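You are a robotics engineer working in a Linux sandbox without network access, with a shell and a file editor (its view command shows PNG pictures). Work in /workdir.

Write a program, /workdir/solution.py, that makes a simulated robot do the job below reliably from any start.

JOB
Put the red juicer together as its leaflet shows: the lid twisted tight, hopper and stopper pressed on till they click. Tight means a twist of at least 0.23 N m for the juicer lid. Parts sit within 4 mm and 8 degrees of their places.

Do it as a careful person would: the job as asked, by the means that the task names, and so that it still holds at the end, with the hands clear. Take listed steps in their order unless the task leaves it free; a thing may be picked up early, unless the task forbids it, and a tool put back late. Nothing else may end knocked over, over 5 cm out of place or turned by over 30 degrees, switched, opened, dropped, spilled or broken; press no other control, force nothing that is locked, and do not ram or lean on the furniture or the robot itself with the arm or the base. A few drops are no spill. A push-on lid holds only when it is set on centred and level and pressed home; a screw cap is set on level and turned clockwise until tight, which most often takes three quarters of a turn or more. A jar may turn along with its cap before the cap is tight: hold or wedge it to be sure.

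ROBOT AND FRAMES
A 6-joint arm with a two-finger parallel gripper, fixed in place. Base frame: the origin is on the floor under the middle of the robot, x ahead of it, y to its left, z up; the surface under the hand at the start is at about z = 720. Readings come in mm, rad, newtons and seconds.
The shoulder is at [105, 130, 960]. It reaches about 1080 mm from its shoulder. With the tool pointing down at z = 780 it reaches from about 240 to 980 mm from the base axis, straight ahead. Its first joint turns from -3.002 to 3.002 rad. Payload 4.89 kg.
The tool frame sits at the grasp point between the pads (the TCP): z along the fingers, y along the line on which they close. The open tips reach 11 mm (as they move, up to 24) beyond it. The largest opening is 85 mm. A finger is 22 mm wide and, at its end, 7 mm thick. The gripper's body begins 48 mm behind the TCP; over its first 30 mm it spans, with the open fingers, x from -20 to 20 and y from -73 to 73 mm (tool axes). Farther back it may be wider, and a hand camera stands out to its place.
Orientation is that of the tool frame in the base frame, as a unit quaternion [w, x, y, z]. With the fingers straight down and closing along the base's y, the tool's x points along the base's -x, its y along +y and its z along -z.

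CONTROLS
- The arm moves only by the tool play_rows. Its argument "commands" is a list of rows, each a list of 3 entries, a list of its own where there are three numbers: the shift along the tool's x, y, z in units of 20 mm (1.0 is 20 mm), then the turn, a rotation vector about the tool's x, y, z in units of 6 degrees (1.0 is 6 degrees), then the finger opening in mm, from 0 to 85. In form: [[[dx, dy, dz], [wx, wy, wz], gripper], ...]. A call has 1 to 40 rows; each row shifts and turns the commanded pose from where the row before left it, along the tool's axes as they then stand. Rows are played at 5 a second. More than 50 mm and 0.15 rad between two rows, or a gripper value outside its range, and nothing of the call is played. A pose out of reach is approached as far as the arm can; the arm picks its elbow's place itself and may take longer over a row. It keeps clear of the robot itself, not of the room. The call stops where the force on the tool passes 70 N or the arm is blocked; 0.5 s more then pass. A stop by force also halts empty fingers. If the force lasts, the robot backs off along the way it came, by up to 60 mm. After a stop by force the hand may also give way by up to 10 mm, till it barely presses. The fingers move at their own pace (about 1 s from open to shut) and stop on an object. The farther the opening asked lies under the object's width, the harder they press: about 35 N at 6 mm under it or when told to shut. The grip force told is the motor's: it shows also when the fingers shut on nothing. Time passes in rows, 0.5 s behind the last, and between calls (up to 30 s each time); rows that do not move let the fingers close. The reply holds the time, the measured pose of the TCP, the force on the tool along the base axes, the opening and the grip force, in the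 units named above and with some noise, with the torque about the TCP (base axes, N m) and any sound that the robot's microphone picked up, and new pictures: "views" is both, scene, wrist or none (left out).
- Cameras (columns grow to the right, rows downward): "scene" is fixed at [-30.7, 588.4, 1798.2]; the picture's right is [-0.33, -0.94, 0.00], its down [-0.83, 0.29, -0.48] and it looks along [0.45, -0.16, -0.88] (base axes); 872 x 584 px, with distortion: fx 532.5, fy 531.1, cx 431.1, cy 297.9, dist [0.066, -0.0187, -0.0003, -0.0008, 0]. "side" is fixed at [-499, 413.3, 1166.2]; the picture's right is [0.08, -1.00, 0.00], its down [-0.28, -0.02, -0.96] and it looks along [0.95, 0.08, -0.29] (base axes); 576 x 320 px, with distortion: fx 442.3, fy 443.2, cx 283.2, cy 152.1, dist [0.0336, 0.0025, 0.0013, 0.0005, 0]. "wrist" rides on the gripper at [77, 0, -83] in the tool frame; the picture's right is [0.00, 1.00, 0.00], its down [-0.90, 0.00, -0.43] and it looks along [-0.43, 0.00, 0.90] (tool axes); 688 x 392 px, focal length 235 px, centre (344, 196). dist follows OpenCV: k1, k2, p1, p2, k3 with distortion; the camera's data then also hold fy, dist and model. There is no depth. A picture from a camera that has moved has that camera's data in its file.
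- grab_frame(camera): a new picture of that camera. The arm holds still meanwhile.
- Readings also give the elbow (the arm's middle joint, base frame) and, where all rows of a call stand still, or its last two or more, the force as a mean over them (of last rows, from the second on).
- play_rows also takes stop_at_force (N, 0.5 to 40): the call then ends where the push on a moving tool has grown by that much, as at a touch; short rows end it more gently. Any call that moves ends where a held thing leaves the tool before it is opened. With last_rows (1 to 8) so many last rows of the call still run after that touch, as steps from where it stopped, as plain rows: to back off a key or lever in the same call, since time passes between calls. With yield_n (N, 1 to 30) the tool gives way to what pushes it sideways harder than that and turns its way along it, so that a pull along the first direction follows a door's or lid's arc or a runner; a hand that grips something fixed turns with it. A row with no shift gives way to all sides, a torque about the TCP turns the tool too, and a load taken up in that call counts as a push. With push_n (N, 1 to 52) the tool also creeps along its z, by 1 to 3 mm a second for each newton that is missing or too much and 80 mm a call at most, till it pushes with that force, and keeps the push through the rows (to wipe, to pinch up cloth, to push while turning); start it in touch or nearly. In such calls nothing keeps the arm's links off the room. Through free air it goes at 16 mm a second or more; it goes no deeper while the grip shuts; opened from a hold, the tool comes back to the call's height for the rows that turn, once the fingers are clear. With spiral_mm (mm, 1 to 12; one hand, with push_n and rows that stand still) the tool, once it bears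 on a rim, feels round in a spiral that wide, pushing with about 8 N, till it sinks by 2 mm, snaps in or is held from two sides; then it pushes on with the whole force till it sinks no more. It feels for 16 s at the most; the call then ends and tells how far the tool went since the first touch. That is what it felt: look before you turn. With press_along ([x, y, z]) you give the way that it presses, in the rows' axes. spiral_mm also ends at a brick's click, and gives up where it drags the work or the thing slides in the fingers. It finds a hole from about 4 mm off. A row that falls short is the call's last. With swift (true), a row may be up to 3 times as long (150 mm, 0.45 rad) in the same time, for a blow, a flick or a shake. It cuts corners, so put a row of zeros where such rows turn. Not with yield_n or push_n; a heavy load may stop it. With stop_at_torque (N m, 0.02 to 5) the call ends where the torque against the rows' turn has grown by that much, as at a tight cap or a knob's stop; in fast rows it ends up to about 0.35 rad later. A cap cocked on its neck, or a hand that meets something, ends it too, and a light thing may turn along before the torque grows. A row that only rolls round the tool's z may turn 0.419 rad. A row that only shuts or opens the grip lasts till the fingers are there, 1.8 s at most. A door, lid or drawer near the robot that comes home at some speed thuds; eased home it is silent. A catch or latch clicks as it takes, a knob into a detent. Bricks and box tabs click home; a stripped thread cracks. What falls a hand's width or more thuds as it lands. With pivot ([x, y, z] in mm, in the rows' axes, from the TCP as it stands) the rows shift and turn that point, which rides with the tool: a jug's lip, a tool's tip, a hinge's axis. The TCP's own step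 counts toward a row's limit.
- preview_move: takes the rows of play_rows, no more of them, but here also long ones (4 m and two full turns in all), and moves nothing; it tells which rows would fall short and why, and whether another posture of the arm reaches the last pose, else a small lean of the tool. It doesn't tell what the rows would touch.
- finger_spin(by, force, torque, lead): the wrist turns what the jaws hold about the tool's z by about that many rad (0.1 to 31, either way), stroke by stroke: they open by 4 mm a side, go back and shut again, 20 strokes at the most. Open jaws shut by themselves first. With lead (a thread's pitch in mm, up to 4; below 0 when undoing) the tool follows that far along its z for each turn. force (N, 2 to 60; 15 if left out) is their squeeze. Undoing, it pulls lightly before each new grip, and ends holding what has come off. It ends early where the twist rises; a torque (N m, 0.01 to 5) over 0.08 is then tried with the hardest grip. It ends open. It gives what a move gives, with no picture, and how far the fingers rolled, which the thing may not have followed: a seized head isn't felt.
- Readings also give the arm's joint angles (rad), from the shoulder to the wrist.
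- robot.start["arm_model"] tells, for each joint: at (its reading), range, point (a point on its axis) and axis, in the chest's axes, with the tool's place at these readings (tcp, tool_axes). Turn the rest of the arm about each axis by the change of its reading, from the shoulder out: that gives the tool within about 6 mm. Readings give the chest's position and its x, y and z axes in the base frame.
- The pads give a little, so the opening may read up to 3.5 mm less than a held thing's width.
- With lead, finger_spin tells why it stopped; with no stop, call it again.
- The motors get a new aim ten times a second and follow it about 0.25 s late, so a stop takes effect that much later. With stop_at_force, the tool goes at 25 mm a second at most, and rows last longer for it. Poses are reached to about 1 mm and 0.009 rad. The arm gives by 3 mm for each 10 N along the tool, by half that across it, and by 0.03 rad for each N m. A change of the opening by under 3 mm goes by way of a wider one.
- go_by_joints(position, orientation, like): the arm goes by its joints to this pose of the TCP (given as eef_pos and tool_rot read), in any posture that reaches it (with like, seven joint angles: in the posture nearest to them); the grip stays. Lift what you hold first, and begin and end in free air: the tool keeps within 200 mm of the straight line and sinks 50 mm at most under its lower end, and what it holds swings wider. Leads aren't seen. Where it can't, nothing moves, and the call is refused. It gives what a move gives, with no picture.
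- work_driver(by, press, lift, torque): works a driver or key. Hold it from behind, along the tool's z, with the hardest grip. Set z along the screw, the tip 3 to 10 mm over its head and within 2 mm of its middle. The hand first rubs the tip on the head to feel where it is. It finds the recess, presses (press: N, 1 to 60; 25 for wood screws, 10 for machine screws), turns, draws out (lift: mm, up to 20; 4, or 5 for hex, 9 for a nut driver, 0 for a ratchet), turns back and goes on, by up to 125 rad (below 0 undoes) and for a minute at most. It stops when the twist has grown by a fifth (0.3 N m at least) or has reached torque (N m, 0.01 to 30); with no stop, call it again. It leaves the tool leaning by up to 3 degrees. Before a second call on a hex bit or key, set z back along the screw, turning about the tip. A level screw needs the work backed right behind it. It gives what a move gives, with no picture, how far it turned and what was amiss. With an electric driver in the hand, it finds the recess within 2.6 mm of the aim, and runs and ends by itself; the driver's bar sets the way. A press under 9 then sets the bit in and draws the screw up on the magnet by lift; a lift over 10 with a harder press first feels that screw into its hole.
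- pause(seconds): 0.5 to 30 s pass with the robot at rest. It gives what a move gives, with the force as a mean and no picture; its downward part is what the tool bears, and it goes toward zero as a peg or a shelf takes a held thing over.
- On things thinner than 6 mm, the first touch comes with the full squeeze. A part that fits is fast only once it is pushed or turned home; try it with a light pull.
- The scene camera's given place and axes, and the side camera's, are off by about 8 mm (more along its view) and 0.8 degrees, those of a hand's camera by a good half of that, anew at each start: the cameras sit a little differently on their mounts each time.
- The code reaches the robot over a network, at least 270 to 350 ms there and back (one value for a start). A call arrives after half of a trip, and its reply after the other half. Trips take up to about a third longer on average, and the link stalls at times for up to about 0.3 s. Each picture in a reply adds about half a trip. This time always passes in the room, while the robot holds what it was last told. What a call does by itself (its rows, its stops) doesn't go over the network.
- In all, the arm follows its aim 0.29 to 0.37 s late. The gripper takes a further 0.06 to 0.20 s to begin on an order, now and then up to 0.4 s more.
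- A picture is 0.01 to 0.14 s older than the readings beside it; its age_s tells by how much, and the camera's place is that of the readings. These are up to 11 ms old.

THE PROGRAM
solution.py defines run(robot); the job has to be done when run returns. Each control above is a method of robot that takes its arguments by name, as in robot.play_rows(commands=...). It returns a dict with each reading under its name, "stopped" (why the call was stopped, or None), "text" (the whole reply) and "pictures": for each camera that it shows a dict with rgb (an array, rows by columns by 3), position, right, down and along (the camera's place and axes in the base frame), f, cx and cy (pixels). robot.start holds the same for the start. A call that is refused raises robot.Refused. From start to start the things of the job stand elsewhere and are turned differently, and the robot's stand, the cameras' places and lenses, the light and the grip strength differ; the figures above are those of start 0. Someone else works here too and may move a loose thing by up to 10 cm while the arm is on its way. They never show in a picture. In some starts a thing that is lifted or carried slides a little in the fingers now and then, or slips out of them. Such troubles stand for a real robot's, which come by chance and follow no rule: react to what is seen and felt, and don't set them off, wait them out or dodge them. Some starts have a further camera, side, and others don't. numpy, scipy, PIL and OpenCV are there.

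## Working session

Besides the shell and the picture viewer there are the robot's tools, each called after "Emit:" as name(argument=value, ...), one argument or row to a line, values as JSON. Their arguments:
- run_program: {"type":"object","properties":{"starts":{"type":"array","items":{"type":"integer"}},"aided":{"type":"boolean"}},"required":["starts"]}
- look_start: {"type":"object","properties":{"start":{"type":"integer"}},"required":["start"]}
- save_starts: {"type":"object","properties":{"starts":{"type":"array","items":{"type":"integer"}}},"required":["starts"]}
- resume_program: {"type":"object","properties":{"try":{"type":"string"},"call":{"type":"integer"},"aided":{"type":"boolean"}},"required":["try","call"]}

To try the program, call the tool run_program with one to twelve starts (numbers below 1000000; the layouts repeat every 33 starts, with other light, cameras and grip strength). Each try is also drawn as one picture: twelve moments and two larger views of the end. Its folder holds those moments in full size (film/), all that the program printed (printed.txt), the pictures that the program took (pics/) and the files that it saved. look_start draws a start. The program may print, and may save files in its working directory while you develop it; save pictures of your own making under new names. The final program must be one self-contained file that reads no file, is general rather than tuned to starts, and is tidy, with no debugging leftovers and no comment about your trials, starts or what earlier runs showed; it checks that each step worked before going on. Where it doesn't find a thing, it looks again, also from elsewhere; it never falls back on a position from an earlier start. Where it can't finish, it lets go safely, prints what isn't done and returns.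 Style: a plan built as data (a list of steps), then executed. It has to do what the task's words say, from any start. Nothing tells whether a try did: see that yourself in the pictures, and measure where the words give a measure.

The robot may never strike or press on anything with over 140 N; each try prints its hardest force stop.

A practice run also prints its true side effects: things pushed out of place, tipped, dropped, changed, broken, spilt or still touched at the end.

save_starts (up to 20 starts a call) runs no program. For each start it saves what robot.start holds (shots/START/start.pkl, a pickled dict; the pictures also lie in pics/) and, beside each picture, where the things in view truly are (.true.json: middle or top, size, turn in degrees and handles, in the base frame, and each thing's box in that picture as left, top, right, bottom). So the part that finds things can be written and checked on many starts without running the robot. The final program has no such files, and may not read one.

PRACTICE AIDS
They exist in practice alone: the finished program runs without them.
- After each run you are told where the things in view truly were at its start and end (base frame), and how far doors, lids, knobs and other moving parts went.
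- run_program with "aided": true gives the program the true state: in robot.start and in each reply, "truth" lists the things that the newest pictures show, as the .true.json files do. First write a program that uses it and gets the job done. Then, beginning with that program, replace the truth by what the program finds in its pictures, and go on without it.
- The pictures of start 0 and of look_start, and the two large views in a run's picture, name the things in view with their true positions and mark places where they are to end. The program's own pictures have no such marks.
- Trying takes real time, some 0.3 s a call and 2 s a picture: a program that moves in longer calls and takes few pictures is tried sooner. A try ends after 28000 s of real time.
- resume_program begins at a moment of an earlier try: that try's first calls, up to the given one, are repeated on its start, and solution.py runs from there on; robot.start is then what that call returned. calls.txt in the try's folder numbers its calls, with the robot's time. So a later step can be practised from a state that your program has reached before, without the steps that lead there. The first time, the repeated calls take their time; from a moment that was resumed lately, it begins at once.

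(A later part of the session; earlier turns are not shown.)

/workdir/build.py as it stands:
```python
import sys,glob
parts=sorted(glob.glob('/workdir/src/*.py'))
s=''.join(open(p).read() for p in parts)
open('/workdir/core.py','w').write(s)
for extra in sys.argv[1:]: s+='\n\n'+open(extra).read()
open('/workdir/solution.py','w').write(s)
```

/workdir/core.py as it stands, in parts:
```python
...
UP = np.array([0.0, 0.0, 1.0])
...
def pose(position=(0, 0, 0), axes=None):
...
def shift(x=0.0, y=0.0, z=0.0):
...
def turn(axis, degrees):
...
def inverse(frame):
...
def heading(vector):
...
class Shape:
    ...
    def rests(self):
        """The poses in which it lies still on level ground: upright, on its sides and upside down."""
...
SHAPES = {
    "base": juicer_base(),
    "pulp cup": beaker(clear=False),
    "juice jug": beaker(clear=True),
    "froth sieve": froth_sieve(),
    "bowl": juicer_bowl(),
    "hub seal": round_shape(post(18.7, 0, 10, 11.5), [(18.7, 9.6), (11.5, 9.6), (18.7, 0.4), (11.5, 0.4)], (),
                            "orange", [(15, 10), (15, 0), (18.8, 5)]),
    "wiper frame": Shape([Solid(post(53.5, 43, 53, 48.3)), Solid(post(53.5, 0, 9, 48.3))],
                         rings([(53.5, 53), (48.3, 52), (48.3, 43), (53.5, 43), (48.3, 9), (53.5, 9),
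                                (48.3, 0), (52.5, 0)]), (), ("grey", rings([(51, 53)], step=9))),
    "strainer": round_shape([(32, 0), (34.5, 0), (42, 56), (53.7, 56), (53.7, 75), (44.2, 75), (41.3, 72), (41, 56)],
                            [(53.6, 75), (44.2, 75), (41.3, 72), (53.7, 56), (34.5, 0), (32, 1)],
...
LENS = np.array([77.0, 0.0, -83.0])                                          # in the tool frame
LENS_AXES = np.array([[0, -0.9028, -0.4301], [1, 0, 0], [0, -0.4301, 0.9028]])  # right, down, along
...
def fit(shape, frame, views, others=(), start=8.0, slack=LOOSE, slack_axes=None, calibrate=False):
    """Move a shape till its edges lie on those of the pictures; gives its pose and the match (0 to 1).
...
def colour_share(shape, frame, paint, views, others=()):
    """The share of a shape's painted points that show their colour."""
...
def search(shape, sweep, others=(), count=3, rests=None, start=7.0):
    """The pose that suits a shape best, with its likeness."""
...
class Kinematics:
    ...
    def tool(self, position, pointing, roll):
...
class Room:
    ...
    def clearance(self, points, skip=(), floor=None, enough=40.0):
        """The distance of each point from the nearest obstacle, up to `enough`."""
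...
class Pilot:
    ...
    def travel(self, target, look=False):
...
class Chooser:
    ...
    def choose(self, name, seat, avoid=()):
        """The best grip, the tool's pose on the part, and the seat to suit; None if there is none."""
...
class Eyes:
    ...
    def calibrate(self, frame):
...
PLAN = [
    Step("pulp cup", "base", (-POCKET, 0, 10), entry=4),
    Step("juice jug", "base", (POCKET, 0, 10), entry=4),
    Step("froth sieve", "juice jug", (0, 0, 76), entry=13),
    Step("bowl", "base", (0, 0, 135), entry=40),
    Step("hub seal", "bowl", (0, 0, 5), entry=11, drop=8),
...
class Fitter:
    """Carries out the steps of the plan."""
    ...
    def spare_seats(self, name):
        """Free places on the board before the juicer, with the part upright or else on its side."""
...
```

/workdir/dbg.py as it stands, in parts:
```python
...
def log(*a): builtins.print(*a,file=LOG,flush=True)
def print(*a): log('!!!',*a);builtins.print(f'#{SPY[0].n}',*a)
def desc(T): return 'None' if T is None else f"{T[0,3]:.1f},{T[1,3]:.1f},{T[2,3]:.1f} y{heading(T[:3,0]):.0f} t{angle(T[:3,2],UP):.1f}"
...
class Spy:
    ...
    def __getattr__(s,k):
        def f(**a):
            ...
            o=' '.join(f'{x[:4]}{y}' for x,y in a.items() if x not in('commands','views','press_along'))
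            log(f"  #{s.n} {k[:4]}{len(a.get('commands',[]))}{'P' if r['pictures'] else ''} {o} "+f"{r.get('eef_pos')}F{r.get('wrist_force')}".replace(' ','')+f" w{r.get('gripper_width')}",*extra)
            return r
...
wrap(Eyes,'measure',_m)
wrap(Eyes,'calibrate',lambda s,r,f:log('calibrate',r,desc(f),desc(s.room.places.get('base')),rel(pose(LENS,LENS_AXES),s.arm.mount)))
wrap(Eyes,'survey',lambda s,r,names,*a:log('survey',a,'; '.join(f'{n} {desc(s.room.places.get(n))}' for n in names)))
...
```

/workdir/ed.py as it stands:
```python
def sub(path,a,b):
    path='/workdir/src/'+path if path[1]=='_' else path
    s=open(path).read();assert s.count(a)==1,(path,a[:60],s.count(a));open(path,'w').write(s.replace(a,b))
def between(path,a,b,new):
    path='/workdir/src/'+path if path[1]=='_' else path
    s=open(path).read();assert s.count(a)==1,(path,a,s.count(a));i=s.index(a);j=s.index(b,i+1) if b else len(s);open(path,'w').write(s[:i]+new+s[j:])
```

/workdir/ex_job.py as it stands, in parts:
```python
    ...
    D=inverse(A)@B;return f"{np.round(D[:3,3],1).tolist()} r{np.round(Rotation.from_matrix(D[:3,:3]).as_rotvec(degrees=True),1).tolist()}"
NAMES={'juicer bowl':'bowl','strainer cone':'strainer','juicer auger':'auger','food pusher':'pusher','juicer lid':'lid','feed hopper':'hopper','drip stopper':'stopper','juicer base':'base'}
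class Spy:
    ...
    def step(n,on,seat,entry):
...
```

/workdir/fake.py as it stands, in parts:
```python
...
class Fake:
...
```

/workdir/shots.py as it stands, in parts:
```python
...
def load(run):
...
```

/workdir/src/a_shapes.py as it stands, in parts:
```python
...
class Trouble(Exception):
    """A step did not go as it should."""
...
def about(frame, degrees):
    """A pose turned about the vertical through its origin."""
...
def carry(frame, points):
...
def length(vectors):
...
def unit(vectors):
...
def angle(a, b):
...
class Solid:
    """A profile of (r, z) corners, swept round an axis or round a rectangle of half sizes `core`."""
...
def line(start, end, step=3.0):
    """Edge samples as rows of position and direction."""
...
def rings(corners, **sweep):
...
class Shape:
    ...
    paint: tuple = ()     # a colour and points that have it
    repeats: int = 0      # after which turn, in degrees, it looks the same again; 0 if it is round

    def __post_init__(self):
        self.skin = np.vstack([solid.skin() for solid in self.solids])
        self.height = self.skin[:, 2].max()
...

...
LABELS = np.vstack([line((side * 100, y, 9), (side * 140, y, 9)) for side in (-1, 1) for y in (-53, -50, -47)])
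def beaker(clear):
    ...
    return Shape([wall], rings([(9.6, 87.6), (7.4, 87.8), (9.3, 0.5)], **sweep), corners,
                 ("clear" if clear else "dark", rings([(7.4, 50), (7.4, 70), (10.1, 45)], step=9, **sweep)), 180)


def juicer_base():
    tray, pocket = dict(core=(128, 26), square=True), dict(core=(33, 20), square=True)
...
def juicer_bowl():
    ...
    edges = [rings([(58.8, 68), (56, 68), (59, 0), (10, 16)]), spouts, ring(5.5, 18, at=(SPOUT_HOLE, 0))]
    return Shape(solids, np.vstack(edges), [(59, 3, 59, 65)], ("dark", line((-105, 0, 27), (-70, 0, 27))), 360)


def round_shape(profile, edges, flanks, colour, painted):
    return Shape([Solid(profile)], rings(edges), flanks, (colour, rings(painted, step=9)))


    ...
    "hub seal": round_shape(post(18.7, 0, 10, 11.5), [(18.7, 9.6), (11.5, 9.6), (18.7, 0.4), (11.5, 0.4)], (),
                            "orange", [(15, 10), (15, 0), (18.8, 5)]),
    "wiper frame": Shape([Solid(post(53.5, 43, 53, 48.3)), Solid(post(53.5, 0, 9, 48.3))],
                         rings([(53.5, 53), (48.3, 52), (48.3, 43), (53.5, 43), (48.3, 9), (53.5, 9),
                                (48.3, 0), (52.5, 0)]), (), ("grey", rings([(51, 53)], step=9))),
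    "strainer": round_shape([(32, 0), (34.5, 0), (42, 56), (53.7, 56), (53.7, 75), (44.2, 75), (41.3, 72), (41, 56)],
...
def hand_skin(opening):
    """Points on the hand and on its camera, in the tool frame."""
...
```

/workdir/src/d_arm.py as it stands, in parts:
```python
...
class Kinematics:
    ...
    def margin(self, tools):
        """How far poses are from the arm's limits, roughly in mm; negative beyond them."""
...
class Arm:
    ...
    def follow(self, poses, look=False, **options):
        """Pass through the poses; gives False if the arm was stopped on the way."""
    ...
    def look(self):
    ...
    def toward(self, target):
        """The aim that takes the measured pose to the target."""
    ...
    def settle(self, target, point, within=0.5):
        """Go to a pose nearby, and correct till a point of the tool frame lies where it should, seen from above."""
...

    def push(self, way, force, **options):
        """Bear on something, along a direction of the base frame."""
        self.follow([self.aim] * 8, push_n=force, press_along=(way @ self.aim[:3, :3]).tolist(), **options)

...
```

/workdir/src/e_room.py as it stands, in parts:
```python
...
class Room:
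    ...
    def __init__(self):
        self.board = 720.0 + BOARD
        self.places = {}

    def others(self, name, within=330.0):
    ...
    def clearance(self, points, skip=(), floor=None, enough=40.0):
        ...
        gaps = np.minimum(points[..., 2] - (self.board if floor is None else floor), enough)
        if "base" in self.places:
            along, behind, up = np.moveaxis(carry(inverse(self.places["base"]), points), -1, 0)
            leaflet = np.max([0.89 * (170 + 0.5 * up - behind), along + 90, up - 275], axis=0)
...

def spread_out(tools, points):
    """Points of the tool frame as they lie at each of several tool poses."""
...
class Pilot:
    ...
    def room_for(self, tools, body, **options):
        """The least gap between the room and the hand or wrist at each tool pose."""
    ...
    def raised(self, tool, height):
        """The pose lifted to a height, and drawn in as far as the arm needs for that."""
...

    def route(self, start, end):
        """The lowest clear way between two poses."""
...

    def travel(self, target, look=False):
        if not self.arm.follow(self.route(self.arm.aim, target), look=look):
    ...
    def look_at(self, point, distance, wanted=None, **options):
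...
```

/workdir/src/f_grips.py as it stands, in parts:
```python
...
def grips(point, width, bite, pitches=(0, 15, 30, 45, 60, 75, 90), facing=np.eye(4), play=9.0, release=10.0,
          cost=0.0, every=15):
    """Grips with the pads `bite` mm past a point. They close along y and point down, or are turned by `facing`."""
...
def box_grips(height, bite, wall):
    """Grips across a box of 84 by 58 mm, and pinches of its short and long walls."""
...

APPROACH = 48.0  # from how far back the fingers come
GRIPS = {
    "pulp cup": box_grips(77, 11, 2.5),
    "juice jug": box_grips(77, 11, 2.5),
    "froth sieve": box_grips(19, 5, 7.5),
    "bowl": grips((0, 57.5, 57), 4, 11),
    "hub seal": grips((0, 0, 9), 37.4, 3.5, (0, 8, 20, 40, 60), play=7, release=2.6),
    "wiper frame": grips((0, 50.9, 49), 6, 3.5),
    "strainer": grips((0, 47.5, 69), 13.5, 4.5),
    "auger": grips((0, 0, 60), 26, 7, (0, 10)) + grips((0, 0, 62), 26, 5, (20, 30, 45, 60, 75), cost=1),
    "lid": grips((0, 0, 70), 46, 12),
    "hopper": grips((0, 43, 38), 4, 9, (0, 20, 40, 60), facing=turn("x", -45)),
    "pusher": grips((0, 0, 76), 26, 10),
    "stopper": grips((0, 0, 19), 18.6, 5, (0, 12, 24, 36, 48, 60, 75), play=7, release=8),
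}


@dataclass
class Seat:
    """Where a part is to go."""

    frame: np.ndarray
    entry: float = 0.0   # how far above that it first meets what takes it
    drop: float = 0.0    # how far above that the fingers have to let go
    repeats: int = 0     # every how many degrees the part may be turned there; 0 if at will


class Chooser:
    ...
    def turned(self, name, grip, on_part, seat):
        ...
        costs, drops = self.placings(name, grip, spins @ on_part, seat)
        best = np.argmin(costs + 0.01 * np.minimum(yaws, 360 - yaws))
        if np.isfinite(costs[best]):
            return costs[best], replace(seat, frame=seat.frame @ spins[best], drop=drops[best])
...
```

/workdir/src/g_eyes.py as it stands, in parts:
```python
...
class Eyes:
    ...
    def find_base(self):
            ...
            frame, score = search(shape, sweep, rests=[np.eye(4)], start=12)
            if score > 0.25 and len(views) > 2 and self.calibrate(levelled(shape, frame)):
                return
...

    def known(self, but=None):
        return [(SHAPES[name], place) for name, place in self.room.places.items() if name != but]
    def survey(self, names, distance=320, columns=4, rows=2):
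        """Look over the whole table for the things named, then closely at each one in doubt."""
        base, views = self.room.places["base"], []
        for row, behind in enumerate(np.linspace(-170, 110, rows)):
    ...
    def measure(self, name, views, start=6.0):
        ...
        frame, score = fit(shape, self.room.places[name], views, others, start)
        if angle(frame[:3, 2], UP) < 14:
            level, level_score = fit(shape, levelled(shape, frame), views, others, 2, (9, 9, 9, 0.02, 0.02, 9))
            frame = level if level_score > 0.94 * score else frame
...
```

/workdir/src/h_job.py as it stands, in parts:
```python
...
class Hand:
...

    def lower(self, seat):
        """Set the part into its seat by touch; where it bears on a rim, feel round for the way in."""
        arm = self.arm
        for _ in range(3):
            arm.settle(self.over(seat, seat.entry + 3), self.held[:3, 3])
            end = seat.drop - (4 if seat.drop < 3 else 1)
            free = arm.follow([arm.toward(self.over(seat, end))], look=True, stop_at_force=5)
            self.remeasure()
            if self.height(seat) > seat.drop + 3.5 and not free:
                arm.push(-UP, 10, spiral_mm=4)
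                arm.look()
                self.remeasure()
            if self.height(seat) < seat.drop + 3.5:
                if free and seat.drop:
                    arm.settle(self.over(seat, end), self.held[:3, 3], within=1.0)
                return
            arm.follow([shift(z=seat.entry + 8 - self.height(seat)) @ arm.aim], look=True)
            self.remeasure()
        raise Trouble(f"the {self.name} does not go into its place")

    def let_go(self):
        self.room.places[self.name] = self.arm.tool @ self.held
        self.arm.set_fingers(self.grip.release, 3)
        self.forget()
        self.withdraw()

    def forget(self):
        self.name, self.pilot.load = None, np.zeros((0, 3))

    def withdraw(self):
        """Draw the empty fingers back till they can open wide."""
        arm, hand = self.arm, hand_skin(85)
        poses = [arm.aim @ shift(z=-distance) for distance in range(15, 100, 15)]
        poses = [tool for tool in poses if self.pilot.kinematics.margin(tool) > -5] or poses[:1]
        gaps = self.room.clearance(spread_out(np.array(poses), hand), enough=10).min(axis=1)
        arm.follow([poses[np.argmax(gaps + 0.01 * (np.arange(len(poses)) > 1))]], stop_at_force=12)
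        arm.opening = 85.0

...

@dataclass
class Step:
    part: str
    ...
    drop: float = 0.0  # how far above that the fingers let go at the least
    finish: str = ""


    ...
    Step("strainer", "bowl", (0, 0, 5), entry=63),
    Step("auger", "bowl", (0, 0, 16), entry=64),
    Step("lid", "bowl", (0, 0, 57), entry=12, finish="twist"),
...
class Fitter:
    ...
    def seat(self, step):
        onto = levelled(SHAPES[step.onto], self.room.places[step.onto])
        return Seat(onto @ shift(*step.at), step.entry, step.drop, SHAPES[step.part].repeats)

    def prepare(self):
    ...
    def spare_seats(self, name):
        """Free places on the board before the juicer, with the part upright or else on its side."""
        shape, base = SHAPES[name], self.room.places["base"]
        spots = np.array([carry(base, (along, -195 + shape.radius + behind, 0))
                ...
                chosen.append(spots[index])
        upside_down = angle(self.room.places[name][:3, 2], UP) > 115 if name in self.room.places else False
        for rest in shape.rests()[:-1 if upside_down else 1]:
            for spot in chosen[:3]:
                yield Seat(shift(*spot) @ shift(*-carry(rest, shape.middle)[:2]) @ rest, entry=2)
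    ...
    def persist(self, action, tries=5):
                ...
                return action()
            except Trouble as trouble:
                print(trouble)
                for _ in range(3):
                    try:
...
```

View /workdir/runs/013_start10/film.png

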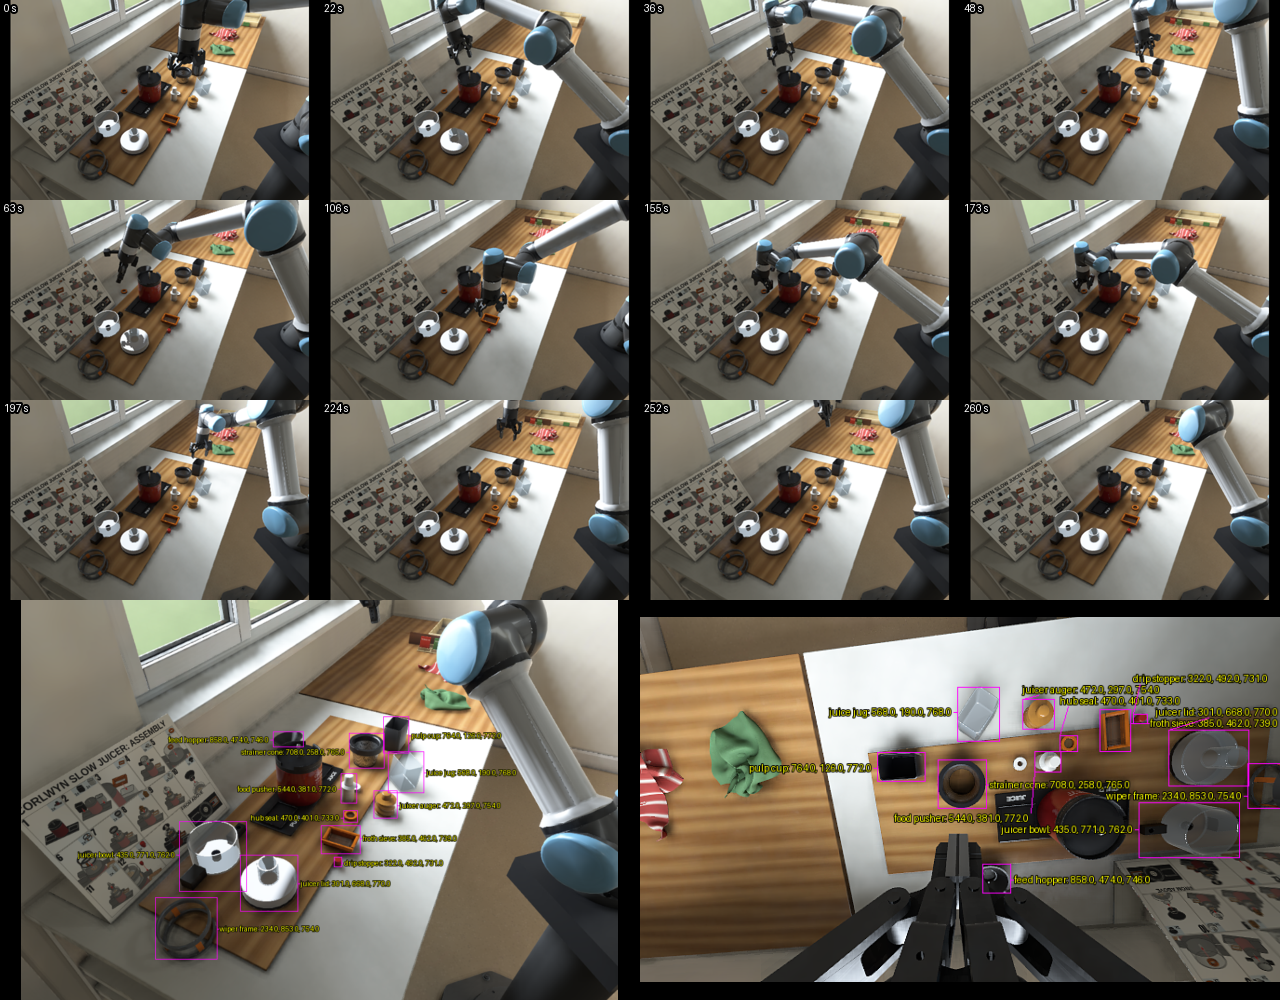

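```bash
cd /workdir && python3 build.py dbg.py && cat tr.py && cat > t8.py <<'E'
"""calibration on recorded runs"""
import sys,glob,re,shots,tr
from dev import *
names={'pulp cup':'pulp cup','juice jug':'juice jug','froth sieve':'froth sieve','bowl':'juicer bowl','hub seal':'hub seal','wiper frame':'wiper frame','strainer':'strainer cone','auger':'juicer auger','lid':'juicer lid','hopper':'feed hopper','pusher':'food pusher','stopper':'drip stopper'}
for run in sorted(glob.glob('runs/01[12]_*')):
    run=run[5:];log=open(f'runs/{run}/log.txt').read()
    if 'calibrate True' not in log: continue
    last=int(re.findall(r'#(\d+) ',log[:log.index('calibrate True')])[-1])
    S,ALL,view,mount,places=shots.load(run)
    views=[view(n) for n in sorted(ALL) if n<=last][-5:]
    x,y,z=map(float,re.search(r'calibrate True ([-\d.]+),([-\d.]+),([-\d.]+)',log).groups())
    out=[]
    for zs in (10,0.5):
        mount[:]=pose(LENS,LENS_AXES)
        F=pose((x,y,z if zs==10 else 728),places['base'][:3,:3])
        if zs<1: mount[2,3]-=0.5*(728-z)
        F,sc=fit(SHAPES['base'],F,views,start=14,slack=(30,30,zs,.01,.01,10),calibrate=True)
        D=inverse(pose(LENS,LENS_AXES))@mount
        o=f"{desc(F)[:-5]} {sc:.2f} m{np.round(mount[:3,3]-LENS,1)}"
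        # in-hand lid/auger/cup check
        out.append(o)
    print(run[4:],' | '.join(out))
E
python3 t8.py
python3 - <<'E'
from dev import *
import traceback,fake
for s,b in ((20,(678,508)),(32,(678,508))):
    f=Fitter(fake.Fake(s))
    f.pilot.travel(f.arm.kinematics.tool(np.array([424,424,1128.]),-UP,0))
    try: f.eyes.calibrate(shift(*b,728)@turn('z',135))
    except Trouble: print(traceback.format_exc()[-500:])
E
```

```text
import json,glob,pickle,numpy as np
def truth(s):
    T={}
    for f in sorted(glob.glob(f'/workdir/shots/{s}/pics/*.true.json')):
        for t in json.load(open(f))['things']: T.setdefault(t['name'],t)
    return T
if __name__=='__main__':
    A=[truth(s) for s in range(40)]
    names=sorted({n for a in A for n in a})
    for n in names:
        print(n)
        print(' | '.join(f"{s}:{a[n]['centre'][0]:.0f},{a[n]['centre'][1]:.0f},{a[n]['centre'][2]:.0f} y{a[n]['yaw']:.0f} t{a[n]['tilt']}" if n in a else f'{s}:-' for s,a in enumerate(A) if s<35))
        print({tuple(a[n]['size']) for a in A if n in a}, {k for a in A if n in a for k in a[n]})
    for s in range(0,40):
        d=pickle.load(open(f'shots/{s}/start.pkl','rb'))
        print(s,d['eef_pos'],d['chest position'],d['pictures']['scene']['position'],d['pictures']['scene']['f'],d['pictures']['wrist']['f'],'side' in d['pictures'])
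start0 571.4,401.3,728.9 y-45.1 0.60 m[1.8 8.8 0.5] | 571.2,401.1,728.0 y-45.1 0.60 m[1.8 8.8 1.5]
start1 535.5,578.1,724.9 y-45.5 0.54 m[ 3.   4.3 -8.2] | 536.0,578.7,727.9 y-45.4 0.54 m[  3.3   4.  -11.2]
start3 500.4,543.1,727.2 y-45.4 0.55 m[ 2.4  0.8 -0.7] | 500.6,543.3,728.0 y-45.4 0.55 m[ 2.5  0.8 -1.5]
start4 687.2,-69.9,724.8 y-90.0 0.54 m[ 1.2  1.3 -7.5] | 688.0,-70.1,728.0 y-90.0 0.54 m[  1.5   1.3 -10.8]
start10 606.3,507.0,726.4 y-45.5 0.58 m[ 9.7  2.5 -3.7] | 606.5,507.3,728.0 y-45.4 0.59 m[ 9.8  2.4 -5.2]
start11 608.2,437.9,732.7 y-45.0 0.55 m[-3.5 -2.5 -0.6] | 606.9,436.9,728.0 y-45.0 0.55 m[-3.4 -2.5  4.4]
start12 571.7,543.2,728.5 y-45.2 0.61 m[ 3.7 -2.9  2.8] | 571.7,543.1,728.0 y-45.2 0.61 m[ 3.6 -2.9  3.3]
start2 500.3,542.4,726.0 y-45.1 0.60 m[ 2.8  0.  -2.9] | 500.7,542.8,728.0 y-45.1 0.60 m[ 2.9 -0.1 -4.9]
start23 535.8,577.9,726.5 y-45.1 0.64 m[-2.8  2.5 -0.4] | 536.0,578.2,727.9 y-45.0 0.64 m[-2.8  2.4 -1.8]
start25 463.3,575.8,716.1 y-45.1 0.55 m[ 6.  -0.3  3.5] | 465.4,578.3,727.9 y-45.0 0.54 m[ 6.7 -1.4 -8.5]
start5 500.2,613.1,724.7 y-45.5 0.59 m[ 4.3  1.9 -6. ] | 500.6,613.6,727.9 y-45.4 0.58 m[ 4.6  1.9 -9.2]
start7 500.6,542.1,726.2 y-45.7 0.55 m[-5.6 -1.3  0.5] | 501.0,542.5,728.0 y-45.7 0.55 m[-5.5 -1.4 -1.2]
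start8 787.7,-70.2,727.5 y-90.8 0.56 m[-0.7  3.7  0.5] | 787.9,-70.2,728.0 y-90.8 0.56 m[-0.7  3.7 -0.1]
start9 464.2,577.0,723.0 y-45.4 0.65 m[ 1.1 -2.9  1.3] | 465.1,578.1,727.9 y-45.4 0.64 m[ 1.4 -3.3 -3.7]
* across - UP)
             ~~~~~~~~~~~~~~~~~~^^^^^^^^^^^^^^^^^^^^^^^^^^^^^^^^^^^^^^^^^^^^^^^^^^^^^^^^^^^^^^^^^^^^^^^^
  File "/workdir/core.py", line 919, in look_at
    return self.travel(self.viewpoint(np.array(point, float), distance, wanted, **options), look=True)
                       ~~~~~~~~~~~~~~^^^^^^^^^^^^^^^^^^^^^^^^^^^^^^^^^^^^^^^^^^^^^^^^^^^^^
  File "/workdir/core.py", line 916, in viewpoint
    raise Trouble("a place can't be looked at")
core.Trouble: a place can't be looked at

* across - UP)
             ~~~~~~~~~~~~~~~~~~^^^^^^^^^^^^^^^^^^^^^^^^^^^^^^^^^^^^^^^^^^^^^^^^^^^^^^^^^^^^^^^^^^^^^^^^
  File "/workdir/core.py", line 919, in look_at
    return self.travel(self.viewpoint(np.array(point, float), distance, wanted, **options), look=True)
                       ~~~~~~~~~~~~~~^^^^^^^^^^^^^^^^^^^^^^^^^^^^^^^^^^^^^^^^^^^^^^^^^^^^^
  File "/workdir/core.py", line 916, in viewpoint
    raise Trouble("a place can't be looked at")
core.Trouble: a place can't be looked at
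```

```bash
cd /workdir && cat > t8.py <<'E'
"""calibration on recorded runs"""
import sys,glob,re,shots,tr
from dev import *
for run in sorted(glob.glob('runs/01[12]_*')):
    run=run[5:];log=open(f'runs/{run}/log.txt').read()
    if 'calibrate True' not in log: continue
    last=int(re.findall(r'#(\d+) ',log[:log.index('calibrate True')])[-1])
    S,ALL,view,mount,places=shots.load(run)
    early=[view(n) for n in sorted(ALL) if n<=last];sv=[view(n) for n in sorted(ALL) if n>last][:8]
    x,y,z=map(float,re.search(r'calibrate True ([-\d.]+),([-\d.]+),([-\d.]+)',log).groups())
    out=[];T=tr.truth(run.split('start')[1]).get('juicer base');
    for views in (early[-5:],early,early[-5:]+sv,early+sv):
        mount[:]=pose(LENS,LENS_AXES)
        F=pose((x,y,728),places['base'][:3,:3])
        F,sc=fit(SHAPES['base'],F,views,start=14,slack=(30,30,.5,.01,.01,10),calibrate=True)
        D=inverse(pose(LENS,LENS_AXES))@mount
        out.append(f"{F[0,3]:.1f},{F[1,3]:.1f} y{heading(F[:3,0]):.1f} {sc:.2f} z{mount[2,3]-LENS[2]:.1f}")
    print(run[9:],T and T['centre'][:2],' | '.join(out))
E
python3 t8.py
```

```text
0 None 571.2,401.1 y-45.1 0.60 z1.5 | 571.3,401.2 y-45.0 0.63 z1.4 | 571.2,401.3 y-45.0 0.60 z1.3 | 571.1,401.3 y-45.0 0.62 z1.4
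1 None 536.0,578.7 y-45.4 0.54 z-11.1 | 535.9,578.8 y-45.0 0.56 z-11.1 | 536.0,578.7 y-45.0 0.54 z-11.0 | 536.0,578.7 y-45.0 0.56 z-11.0
3 [501.0, 543.0] 500.6,543.3 y-45.4 0.55 z-1.5 | 500.5,543.3 y-45.0 0.58 z-1.4 | 500.4,543.3 y-45.0 0.56 z-1.5 | 500.4,543.4 y-45.0 0.58 z-1.4
4 None 688.0,-70.1 y-90.0 0.54 z-10.8 | 687.9,-69.9 y-90.0 0.56 z-10.0 | 687.7,-69.9 y-90.0 0.55 z-10.3 | 687.7,-69.8 y-90.0 0.56 z-10.2
10 [607.0, 508.0] 606.5,507.3 y-45.4 0.59 z-5.2 | 606.5,507.3 y-44.9 0.62 z-5.3 | 606.4,507.5 y-44.9 0.57 z-5.0 | 606.4,507.5 y-44.9 0.60 z-5.0
11 None 606.9,436.9 y-45.0 0.55 z4.4 | 606.8,436.9 y-45.0 0.59 z4.4 | 606.6,436.6 y-45.0 0.57 z4.9 | 606.6,436.6 y-45.0 0.59 z4.6
12 None 571.7,543.1 y-45.2 0.61 z3.3 | 571.7,543.2 y-45.0 0.63 z3.0 | 571.7,543.2 y-45.0 0.60 z2.7 | 571.7,543.2 y-45.0 0.62 z2.6
2 None 500.7,542.8 y-45.1 0.60 z-4.9 | 500.7,542.7 y-45.1 0.64 z-5.0 | 500.8,543.0 y-45.0 0.60 z-5.1 | 500.8,543.0 y-45.0 0.62 z-5.1
23 None 535.9,578.2 y-45.0 0.64 z-1.8 | 535.9,578.2 y-45.1 0.64 z-2.0 | 536.0,578.3 y-45.0 0.63 z-2.1 | 536.0,578.3 y-45.0 0.64 z-2.5
25 None 465.4,578.3 y-45.0 0.54 z-8.5 | 465.5,578.3 y-45.0 0.58 z-8.4 | 465.5,578.4 y-44.9 0.54 z-8.7 | 465.5,578.4 y-44.9 0.56 z-8.5
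5 [501.0, 614.0] 500.6,613.6 y-45.4 0.58 z-9.2 | 500.6,613.6 y-45.1 0.61 z-9.4 | 500.5,613.8 y-45.0 0.59 z-10.0 | 500.5,613.8 y-45.0 0.61 z-9.9
7 None 500.9,542.5 y-45.7 0.55 z-1.2 | 500.8,542.6 y-45.2 0.57 z-0.9 | 500.6,542.8 y-45.0 0.55 z-1.4 | 500.5,542.9 y-45.0 0.56 z-0.8
8 [788.0, -70.0] 787.9,-70.2 y-90.8 0.56 z-0.1 | 787.8,-69.9 y-90.1 0.56 z-0.1 | 787.6,-69.4 y-90.0 0.55 z0.5 | 787.6,-69.4 y-90.0 0.56 z0.6
9 None 465.1,578.0 y-45.4 0.64 z-3.7 | 465.2,578.0 y-45.1 0.66 z-3.8 | 465.3,578.3 y-45.0 0.62 z-4.2 | 465.3,578.3 y-45.0 0.64 z-4.2
```

```bash
cd /workdir && python3 - <<'E'
from ed import *
# ---- shapes: twins
sub('a_shapes.py','''0 if it is round

''','''0 if it is round
    twin: str = ""        # an axis round which half a turn leaves it looking much the same

''')
sub('a_shapes.py','''step=9, **sweep)), 180)


def juicer_base''','''step=9, **sweep)), 180, "x")


def juicer_base''')
sub('a_shapes.py','''    return Shape(solids, np.vstack(edges), [(59, 3, 59, 65)], ("dark", line((-105, 0, 27), (-70, 0, 27))), 360)''',
'''    return Shape(solids, np.vstack(edges), [(59, 3, 59, 65)], ("dark", line((-105, 0, 27), (-70, 0, 27))), 360, "z")''')
sub('a_shapes.py','''def round_shape(profile, edges, flanks, colour, painted):
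    return Shape([Solid(profile)], rings(edges), flanks, (colour, rings(painted, step=9)))''','''def round_shape(profile, edges, flanks, colour, painted, twin=""):
    return Shape([Solid(profile)], rings(edges), flanks, (colour, rings(painted, step=9)), twin=twin)''')
sub('a_shapes.py','[(15, 10), (15, 0), (18.8, 5)]),','[(15, 10), (15, 0), (18.8, 5)], twin="x"),')
sub('a_shapes.py','("grey", rings([(51, 53)], step=9))),','("grey", rings([(51, 53)], step=9)), twin="x"),')
# ---- room
sub('e_room.py','''        self.places = {}
''','''        self.bench = None   # a pose under the juicer, with x along the board and y toward the wall
        self.places = {}
''')
sub('e_room.py','''        if "base" in self.places:
            along, behind, up = np.moveaxis(carry(inverse(self.places["base"]), points), -1, 0)''','''        if self.bench is not None:
            along, behind, up = np.moveaxis(carry(inverse(self.bench), points), -1, 0)''')
between('e_room.py','    def route(self','    def travel','''    def trace(self, corners):
        """Poses along a way with these corners; a last leg downward is taken slowly."""
        legs = [(a, b) for a, b in zip(corners, corners[1:]) if not np.allclose(a, b, atol=0.01)]
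        poses = [tool for a, b in legs for tool in self.kinematics.between(a, b)]
        if len(poses) > 1 and poses[-2][2, 3] > poses[-1][2, 3] + 15:
            poses[-1:] = self.kinematics.between(poses[-2], poses[-1], step=14)
        return poses or corners[-1:]

    def spare(self, corners, body):
        """How much more room than it should have a way leaves; minus infinity if it can't be taken."""
        tools = np.array([corners[0], *self.trace(corners)])
        tools = np.concatenate([tools[[0, -1]], tools[1:-1], (tools[1:] + tools[:-1]) / 2])
        gaps, margins = self.room_for(tools, body), self.kinematics.margin(tools)
        if margins.min() < min(margins[0], 0) - 5 or gaps.min() < min(2, gaps[:2].min() - 2):
            return -np.inf
        wanted = np.min([gaps[end] - 2 + 0.3 * length(tools[:, :2, 3] - tools[end, :2, 3]) for end in (0, 1)], axis=0)
        return np.min(gaps - np.minimum(wanted, 26))

    def sagged(self, corners, body):
        """A raised way, let down wherever there is room, so that what slips out doesn't fall far."""
        start, first, last, end = corners
        tools = np.array([first, *self.kinematics.between(first, last, step=30)])
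        heights, sinking = tools[:, 2, 3].copy(), np.ones(len(tools), bool)
        while sinking.any():
            lower = tools[sinking]
            lower[:, 2, 3] = heights[sinking] - 12
            sinking[sinking] = ((lower[:, 2, 3] > min(start[2, 3], end[2, 3])) & (self.room_for(lower, body) > 26)
                                & (self.kinematics.margin(lower) > 0))
            heights[sinking] -= 12
        heights[[0, -1]] = np.maximum(heights[[0, -1]], (start[2, 3], end[2, 3]))
        apart = length(tools[:, None, :2, 3] - tools[None, :, :2, 3])
        heights = np.max(heights - 1.5 * apart, axis=1)
        tools[:, 2, 3] = np.minimum(np.maximum.accumulate(heights), np.maximum.accumulate(heights[::-1])[::-1])
        return [start, *tools, end]

    def route(self, start, end):
        """The lowest clear way between two poses."""
        body = np.vstack([hand_skin(self.arm.opening)[::2], self.load[::2]])
        best, most = None, -np.inf
        for height in [0, *np.arange(min(start[2, 3], end[2, 3]) + 30, self.room.board + 520, 35)]:
            corners = [start, self.raised(start, height), self.raised(end, height), end] if height else [start, end]
            if (spare := self.spare(corners, body)) > most:
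                best, most = corners, spare
            if most >= 0:
                break
        if best is None:
            raise Trouble("there is no clear way for the hand")
        if len(self.load) and len(best) > 2 and self.spare(low := self.sagged(best, body), body) > min(most, 0) - 8:
            best = low
        return self.trace(best)

''')
# ---- eyes
between('g_eyes.py','            if score > 0.25 and len(views)','    def known','''            if score > 0.25 and len(views) > 2 and self.calibrate(frame, views):
                return
        raise Trouble("the juicer's base is nowhere to be seen")

    def calibrate(self, guess, views):
        shape, room = SHAPES["base"], self.room
        outward = unit(np.append(guess[:2, 3], 0))
        yaw = heading(guess[:3, 0]) + 180 * (guess[:3, 1] @ outward < 0)
        room.bench = room.places["base"] = shift(*guess[:2, 3], room.board) @ turn("z", yaw)
        sights = [(0.15, -0.5, 270), (0.05, 0, 330), (0.8, 0, 250), (0.15, 0.5, 270), (-0.4, 0.3, 240)]
        views = views + [self.pilot.look_at(carry(room.bench, (0, 0, 90)), distance,
                                            out * outward + side * np.cross(UP, outward) - UP)
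                         for out, side, distance in sights]
        flip = max((np.eye(4), turn("z", 180)),
                   key=lambda turned: colour_share(shape, room.bench @ turned, ("print", LABELS), views[-5:]))
        frame, score = fit(shape, room.bench @ flip, views, (), 14, (30, 30, 0.5, 0.01, 0.01, 10), calibrate=True)
        if score < 0.45:
            self.arm.mount[:], room.bench, room.places = pose(LENS, LENS_AXES), None, {}
            return False
        room.bench, room.places["base"] = frame @ flip, frame
        return True

''')
sub('g_eyes.py','base, views = self.room.places["base"], []','base, views = self.room.bench, []')
sub('h_job.py','shape, base = SHAPES[name], self.room.places["base"]','shape, base = SHAPES[name], self.room.bench')
sub('g_eyes.py','''        if angle(frame[:3, 2], UP) < 14:
''','''        if shape.twin:
            flipped = frame @ shift(*shape.middle) @ turn(shape.twin, 180) @ shift(*-shape.middle)
            twin, twin_score = fit(shape, flipped, views, others, start)
            if twin_score + 0.03 * twin[2, 2] > score + 0.03 * frame[2, 2] + 0.01:
                frame, score = twin, twin_score
        if angle(frame[:3, 2], UP) < 14:
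''')
# ---- grips
sub('f_grips.py','box_grips(19, 5, 7.5)','box_grips(19, 3.5, 7.5)')
sub('f_grips.py','''0 if at will
''','''0 if at will
    keyed: bool = False  # whether it has to be turned till it finds a hexagonal shaft
''')
# ---- job
between('h_job.py','    def lower(self','    def let_go','''    def lower(self, seat):
        """Set the part into its seat by touch; where it bears on a rim, feel round for the way in."""
        arm, enough = self.arm, 3.5 + 1.2 * seat.drop
        for attempt in range(3):
            arm.settle(self.over(seat, seat.entry + 3), self.held[:3, 3])
            end = seat.drop - (4 if seat.drop < 3 else 1)
            free = arm.follow([arm.toward(self.over(seat, end))], look=True, stop_at_force=5)
            self.remeasure()
            if self.height(seat) > enough and not free:
                if attempt or not seat.keyed:
                    arm.push(-UP, 10, spiral_mm=4)
                if seat.keyed:
                    self.find_key(seat, enough)
                arm.look()
                self.remeasure()
            if self.height(seat) < enough:
                if free and seat.drop:
                    arm.settle(self.over(seat, end), self.held[:3, 3], within=1.0)
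                return
            arm.follow([shift(z=seat.entry + 8 - self.height(seat)) @ arm.aim], look=True)
            self.remeasure()
        raise Trouble(f"the {self.name} does not go into its place")

    def find_key(self, seat, enough):
        """Turn the part bit by bit under a light push, till it sinks over the flats of the shaft."""
        arm, first = self.arm, self.height(seat)
        ends = np.array([about(arm.tool @ self.held, degrees) @ inverse(self.held) for degrees in (70, -70)])
        way = 1 - 2 * self.chooser.costs(ends, hand_skin(self.grip.width), self.name, self.room.board, 0).argmin()
        wiggles = [4, -8, 8, -4]
        for _ in range(12):
            if self.height(seat) < enough or not wiggles or not self.holds():
                break
            degrees = way * (wiggles.pop(0) if self.height(seat) < first - 3 else 7)
            arm.push(-UP, 9, [about(arm.aim @ self.held, degrees * min(share, 1)) @ inverse(self.held)
                              for share in np.arange(1, 8) / 3], stop_at_torque=0.25)

''')
sub('d_arm.py','''    def push(self, way, force, **options):
        """Bear on something, along a direction of the base frame."""
        self.follow([self.aim] * 8, push_n=force, press_along=(way @ self.aim[:3, :3]).tolist(), **options)''','''    def push(self, way, force, poses=None, **options):
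        """Bear on something along a direction of the base frame, standing still or passing through poses."""
        self.follow(poses or [self.aim] * 8, push_n=force, press_along=(way @ self.aim[:3, :3]).tolist(), **options)''')
sub('h_job.py','''    finish: str = ""
''','''    finish: str = ""   # "key", "twist" or "press"
''')
sub('h_job.py','(0, 0, 16), entry=64)','(0, 0, 16), entry=64, finish="key")')
sub('h_job.py','SHAPES[step.part].repeats)\n','SHAPES[step.part].repeats, step.finish == "key")\n')
sub('h_job.py','''    except Trouble:
        print("Not done:"''','''    except Trouble as trouble:
        print(trouble)
        print("Not done:"''')
sub('dbg.py','''f"{r.get('eef_pos')}F{r.get('wrist_force')}"''','''f"{r.get('eef_pos')}F{r.get('wrist_force')}{'T'+str(r['torque']) if length(np.array(r['torque']))>.12 else ''}"''')
sub('dbg.py',"lambda s,r,f:log('calibrate'","lambda s,r,f,v:log('calibrate'")
E
python3 build.py dbg.py; cat > t9.py <<'E'
"""why a lying pusher can't be gripped"""
import shots,sys,time
from dev import *
for run in ('012_start11','012_start23'):
    S,ALL,view,mount,places=shots.load(run)
    class R: start=pickle.load(open(f'shots/{run[9:]}/start.pkl','rb'))
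    f=Fitter(R);f.room.places=dict(places);f.room.bench=places['base'];f.room.board=places['base'][2,3]
    P=places['pusher'];print(run,desc(P),np.round(P[:3,2],2),np.round(carry(inverse(f.room.bench),P[:3,3])))
    floor=carry(P,SHAPES['pusher'].skin)[:,2].min()-1
    for g in GRIPS['pusher']:
        frames=np.array([turn("z", yaw) @ g.frame for yaw in range(0, 360, g.every)])
        c=f.chooser.costs(P@frames,hand_skin(g.opening),'pusher',floor,40)
        T=P@frames;low=spread_out(T,hand_skin(g.opening))[...,2].min(axis=1)-floor;m=f.arm.kinematics.margin(T)
        ok=np.argsort(-np.minimum(low,m))[:2]
        if np.minimum(low,m).max()>-8: print(' ',round(angle(g.frame[:3,2],-UP)),np.isfinite(c).sum(),[(round(low[i]),round(m[i]),round(c[i],1)) for i in ok])
E
python3 t9.py
```

```text
012_start11 743.5,524.3,742.1 y14.0 t85.9 [0.68 0.73 0.07] [ 35. 157.   9.]
  90 0 [(8, 6, np.float64(inf)), (2, 6, np.float64(inf))]
  90 0 [(8, 6, np.float64(inf)), (15, 0, np.float64(inf))]
012_start23 691.5,640.8,735.4 y19.1 t85.0 [0.7  0.71 0.09] [ 65. 155.   9.]
```

```bash
cd /workdir && python3 - <<'E'
from dev import *
for n,s in SHAPES.items():
    print(n,len(s.skin),[f'{angle(r[:3,2],UP):.0f}/{carry(r,s.middle)[2]:.0f}' for r in s.rests()])
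print([len(hand_skin(o)) for o in (0,40,85)])
E
cat > t10.py <<'E'
"""can a fallen part reach its seat?  t10.py seed part,part"""
import shots,sys,time
from dev import *
rng=np.random.default_rng(int(sys.argv[1]))
S,ALL,view,mount,places=shots.load('012_start11')
class R: start=pickle.load(open('shots/11/start.pkl','rb'))
f=Fitter(R);room=f.room;room.places=dict(places);room.bench=places['base']
for st in PLAN:
    n=st.part;sh=SHAPES[n];seat=f.seat(st)
    if len(sys.argv)<3 or n in sys.argv[2].split(','):
      out=[]
      for rest in sh.rests()[1:]:
        o=f'{angle(rest[:3,2],UP):.0f}:';t=time.time()
        for k in range(3):
            while True:
                spot=carry(room.bench,(rng.uniform(-350,350),rng.uniform(-260,60),0))
                if room.clearance(spot[None]+12*UP,skip=(n,),floor=-np.inf,enough=200)[0]>sh.reach+5: break
            room.places[n]=shift(*spot)@turn('z',rng.uniform(0,360))@shift(*-carry(rest,sh.middle)[:2])@rest
            for move in range(4):
                c=f.chooser.choose(n,seat)
                if c: o+='S';break
                for sp in f.spare_seats(n):
                    if c:=f.chooser.choose(n,sp): break
                if not c: o+='x';break
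                room.places[n]=c[2].frame;a=angle(c[2].frame[:3,2],UP);o+='u' if a<10 else 's'
            o+=' '
        out.append(o+f'({time.time()-t:.0f}s)')
      print(n,' | '.join(out),flush=True)
    room.places[n]=seat.frame
E
(timeout 560 python3 t10.py 0 "pulp cup,froth sieve,bowl,hub seal,wiper frame" > /tmp/a.txt &  timeout 560 python3 t10.py 0 "strainer,auger,lid,hopper,pusher,stopper" > /tmp/b.txt; wait); cat /tmp/a.txt /tmp/b.txt
```

```text
base 2726 ['0/88', '91/65', '154/81', '180/88']
pulp cup 720 ['0/44', '90/42', '90/29', '180/44']
juice jug 720 ['0/44', '90/42', '90/29', '180/44']
froth sieve 252 ['0/11', '74/40', '74/27', '180/11']
bowl 1304 ['0/34', '90/59', '180/34']
hub seal 144 ['0/5', '90/19', '180/5']
wiper frame 408 ['0/26', '90/53', '180/27']
strainer 688 ['0/38', '71/45', '180/38']
auger 408 ['0/34', '128/30', '90/28', '180/34']
lid 984 ['0/42', '129/45', '90/64', '180/42']
hopper 456 ['0/22', '61/34', '180/22']
pusher 480 ['0/44', '85/22', '180/44']
packing ring 192 ['0/6', '90/16', '180/6']
stopper 192 ['0/12', '66/9', '90/9', '180/12']
[1268, 1264, 1144]
pulp cup 90:S S S (1s) | 90:uS x uS (3s) | 180:x x x (6s)
froth sieve 74:S S S (3s) | 74:S S S (2s) | 180:x x x (6s)
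bowl 90:S S S (2s) | 180:x x x (1s)
hub seal 90:uS uS uS (7s) | 180:x x x (1s)
wiper frame 90:S S S (18s) | 180:x x x (2s)
strainer 71:S S S (24s) | 180:x x x (2s)
auger 128:S S x (1s) | 90:S S S (3s) | 180:x x x (1s)
lid 129:S S ssss (3s) | 90:S S S (1s) | 180:x x x (2s)
hopper 61:S S S (0s) | 180:x x x (1s)
pusher 85:S S S (1s) | 180:x x x (1s)
stopper 66:S S S (10s) | 90:x S S (1s) | 180:x x x (1s)
```

```bash
cd /workdir && python3 - <<'E'
from ed import *
between('f_grips.py','APPROACH = 48.0','@dataclass\nclass Seat','''APPROACH = 48.0                           # from how far back the fingers come
FROM_FOOT = (75, 90, 105, 120, 135, 150)  # pitches for a part that has to be turned over first
GRIPS = {
    "pulp cup": box_grips(77, 11, 2.5) + grips((0, 0, 16), 58, 11, FROM_FOOT, play=10, cost=6, every=180),
    "juice jug": box_grips(77, 11, 2.5) + grips((0, 0, 16), 58, 11, FROM_FOOT, play=10, cost=6, every=180),
    "froth sieve": box_grips(19, 3.5, 7.5) + grips((0, 0, 5), 50, 4, FROM_FOOT, cost=6, every=180),
    "bowl": grips((0, 57.5, 57), 4, 11) + grips((85, 0, 9), 20, 9, FROM_FOOT, cost=9, every=360),
    "hub seal": grips((0, 0, 9), 37.4, 3.5, (0, 8, 20, 40, 60), play=7, release=2.6),
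    "wiper frame": grips((0, 50.9, 49), 6, 3.5),
    "strainer": grips((0, 47.5, 69), 13.5, 4.5) + grips((0, 34.5, 9), 4, 9, FROM_FOOT, cost=6),
    "auger": (grips((0, 0, 60), 26, 7, (0, 10)) + grips((0, 0, 62), 26, 5, (20, 30, 45, 60, 75), cost=1)
              + grips((0, 0, 28), 57, 10, (45, 60, *FROM_FOOT), cost=20)),
    "lid": grips((0, 0, 70), 46, 12) + grips((0, 62.5, 11), 3, 10, FROM_FOOT, cost=9),
    "hopper": (grips((0, 43, 38), 4, 9, (0, 20, 40, 60), facing=turn("x", -45))
               + grips((0, 0, 8), 54, 8, FROM_FOOT, cost=6)),
    "pusher": grips((0, 0, 76), 26, 10) + grips((0, 0, 34), 36, 9, (45, 60, *FROM_FOOT), cost=12),
    "stopper": (grips((0, 0, 19), 18.6, 5, (0, 12, 24, 36, 48, 60, 75), play=7, release=8)
                + grips((0, 0, 14), 18.6, 5, FROM_FOOT, play=7, cost=6)),
}


''')
sub('f_grips.py','''        best = np.argmin(costs + 0.01 * np.minimum(yaws, 360 - yaws))
''','''        costs += 5 * (seat.frame @ spins)[:, :2, 2] @ unit(seat.frame[:2, 3])  # a lying part's top toward the robot
        best = np.argmin(costs + 0.01 * np.minimum(yaws, 360 - yaws))
''')
sub('h_job.py','''        upside_down = angle(self.room.places[name][:3, 2], UP) > 115 if name in self.room.places else False
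        for rest in shape.rests()[:-1 if upside_down else 1]:
''','''        for rest in sorted(shape.rests()[:-1], key=lambda rest: angle(rest[:3, 2], UP)):
''')
E
python3 build.py dbg.py
(timeout 560 python3 t10.py 0 "pulp cup,froth sieve,bowl,auger" > /tmp/a.txt &  timeout 560 python3 t10.py 0 "strainer,lid,hopper,pusher,stopper" > /tmp/b.txt; wait); cat /tmp/a.txt /tmp/b.txt
cat > t9.py <<'E'
import shots,sys,time
from dev import *
for run in ('012_start11','012_start23'):
    S,ALL,view,mount,places=shots.load(run)
    class R: start=pickle.load(open(f'shots/{run[9:]}/start.pkl','rb'))
    f=Fitter(R);f.room.places=dict(places);f.room.bench=places['base']
    for sp in f.spare_seats('pusher'):
        if c:=f.chooser.choose('pusher',sp): break
    print(run,c and (c[0].width,angle(c[1][:3,2],-UP),desc(c[2].frame),c[2].drop))
E
python3 t9.py
```

```text
pulp cup 90:S S S (2s) | 90:uS suS uS (5s) | 180:sS sS sS (6s)
froth sieve 74:S S S (3s) | 74:S S S (2s) | 180:sS sS sS (7s)
bowl 90:S S S (2s) | 180:x x x (2s)
auger 128:sS S sS (5s) | 90:S S S (2s) | 180:sS sS sS (8s)
strainer 71:S S S (21s) | 180:sS sS sS (29s)
lid 129:S S S (0s) | 90:S S S (1s) | 180:sS sS sS (8s)
hopper 61:S S S (0s) | 180:x x sS (7s)
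pusher 85:S S S (1s) | 180:sS sS sS (6s)
stopper 66:S S S (5s) | 90:S S S (3s) | 180:sS sS sS (8s)
012_start11 (36, np.float64(90.0), '615.7,149.8,750.5 y-135.0 t85.1', np.float64(0.0))
012_start23 (36, np.float64(90.0), '514.3,317.9,744.1 y-135.0 t85.1', np.float64(0.0))
```

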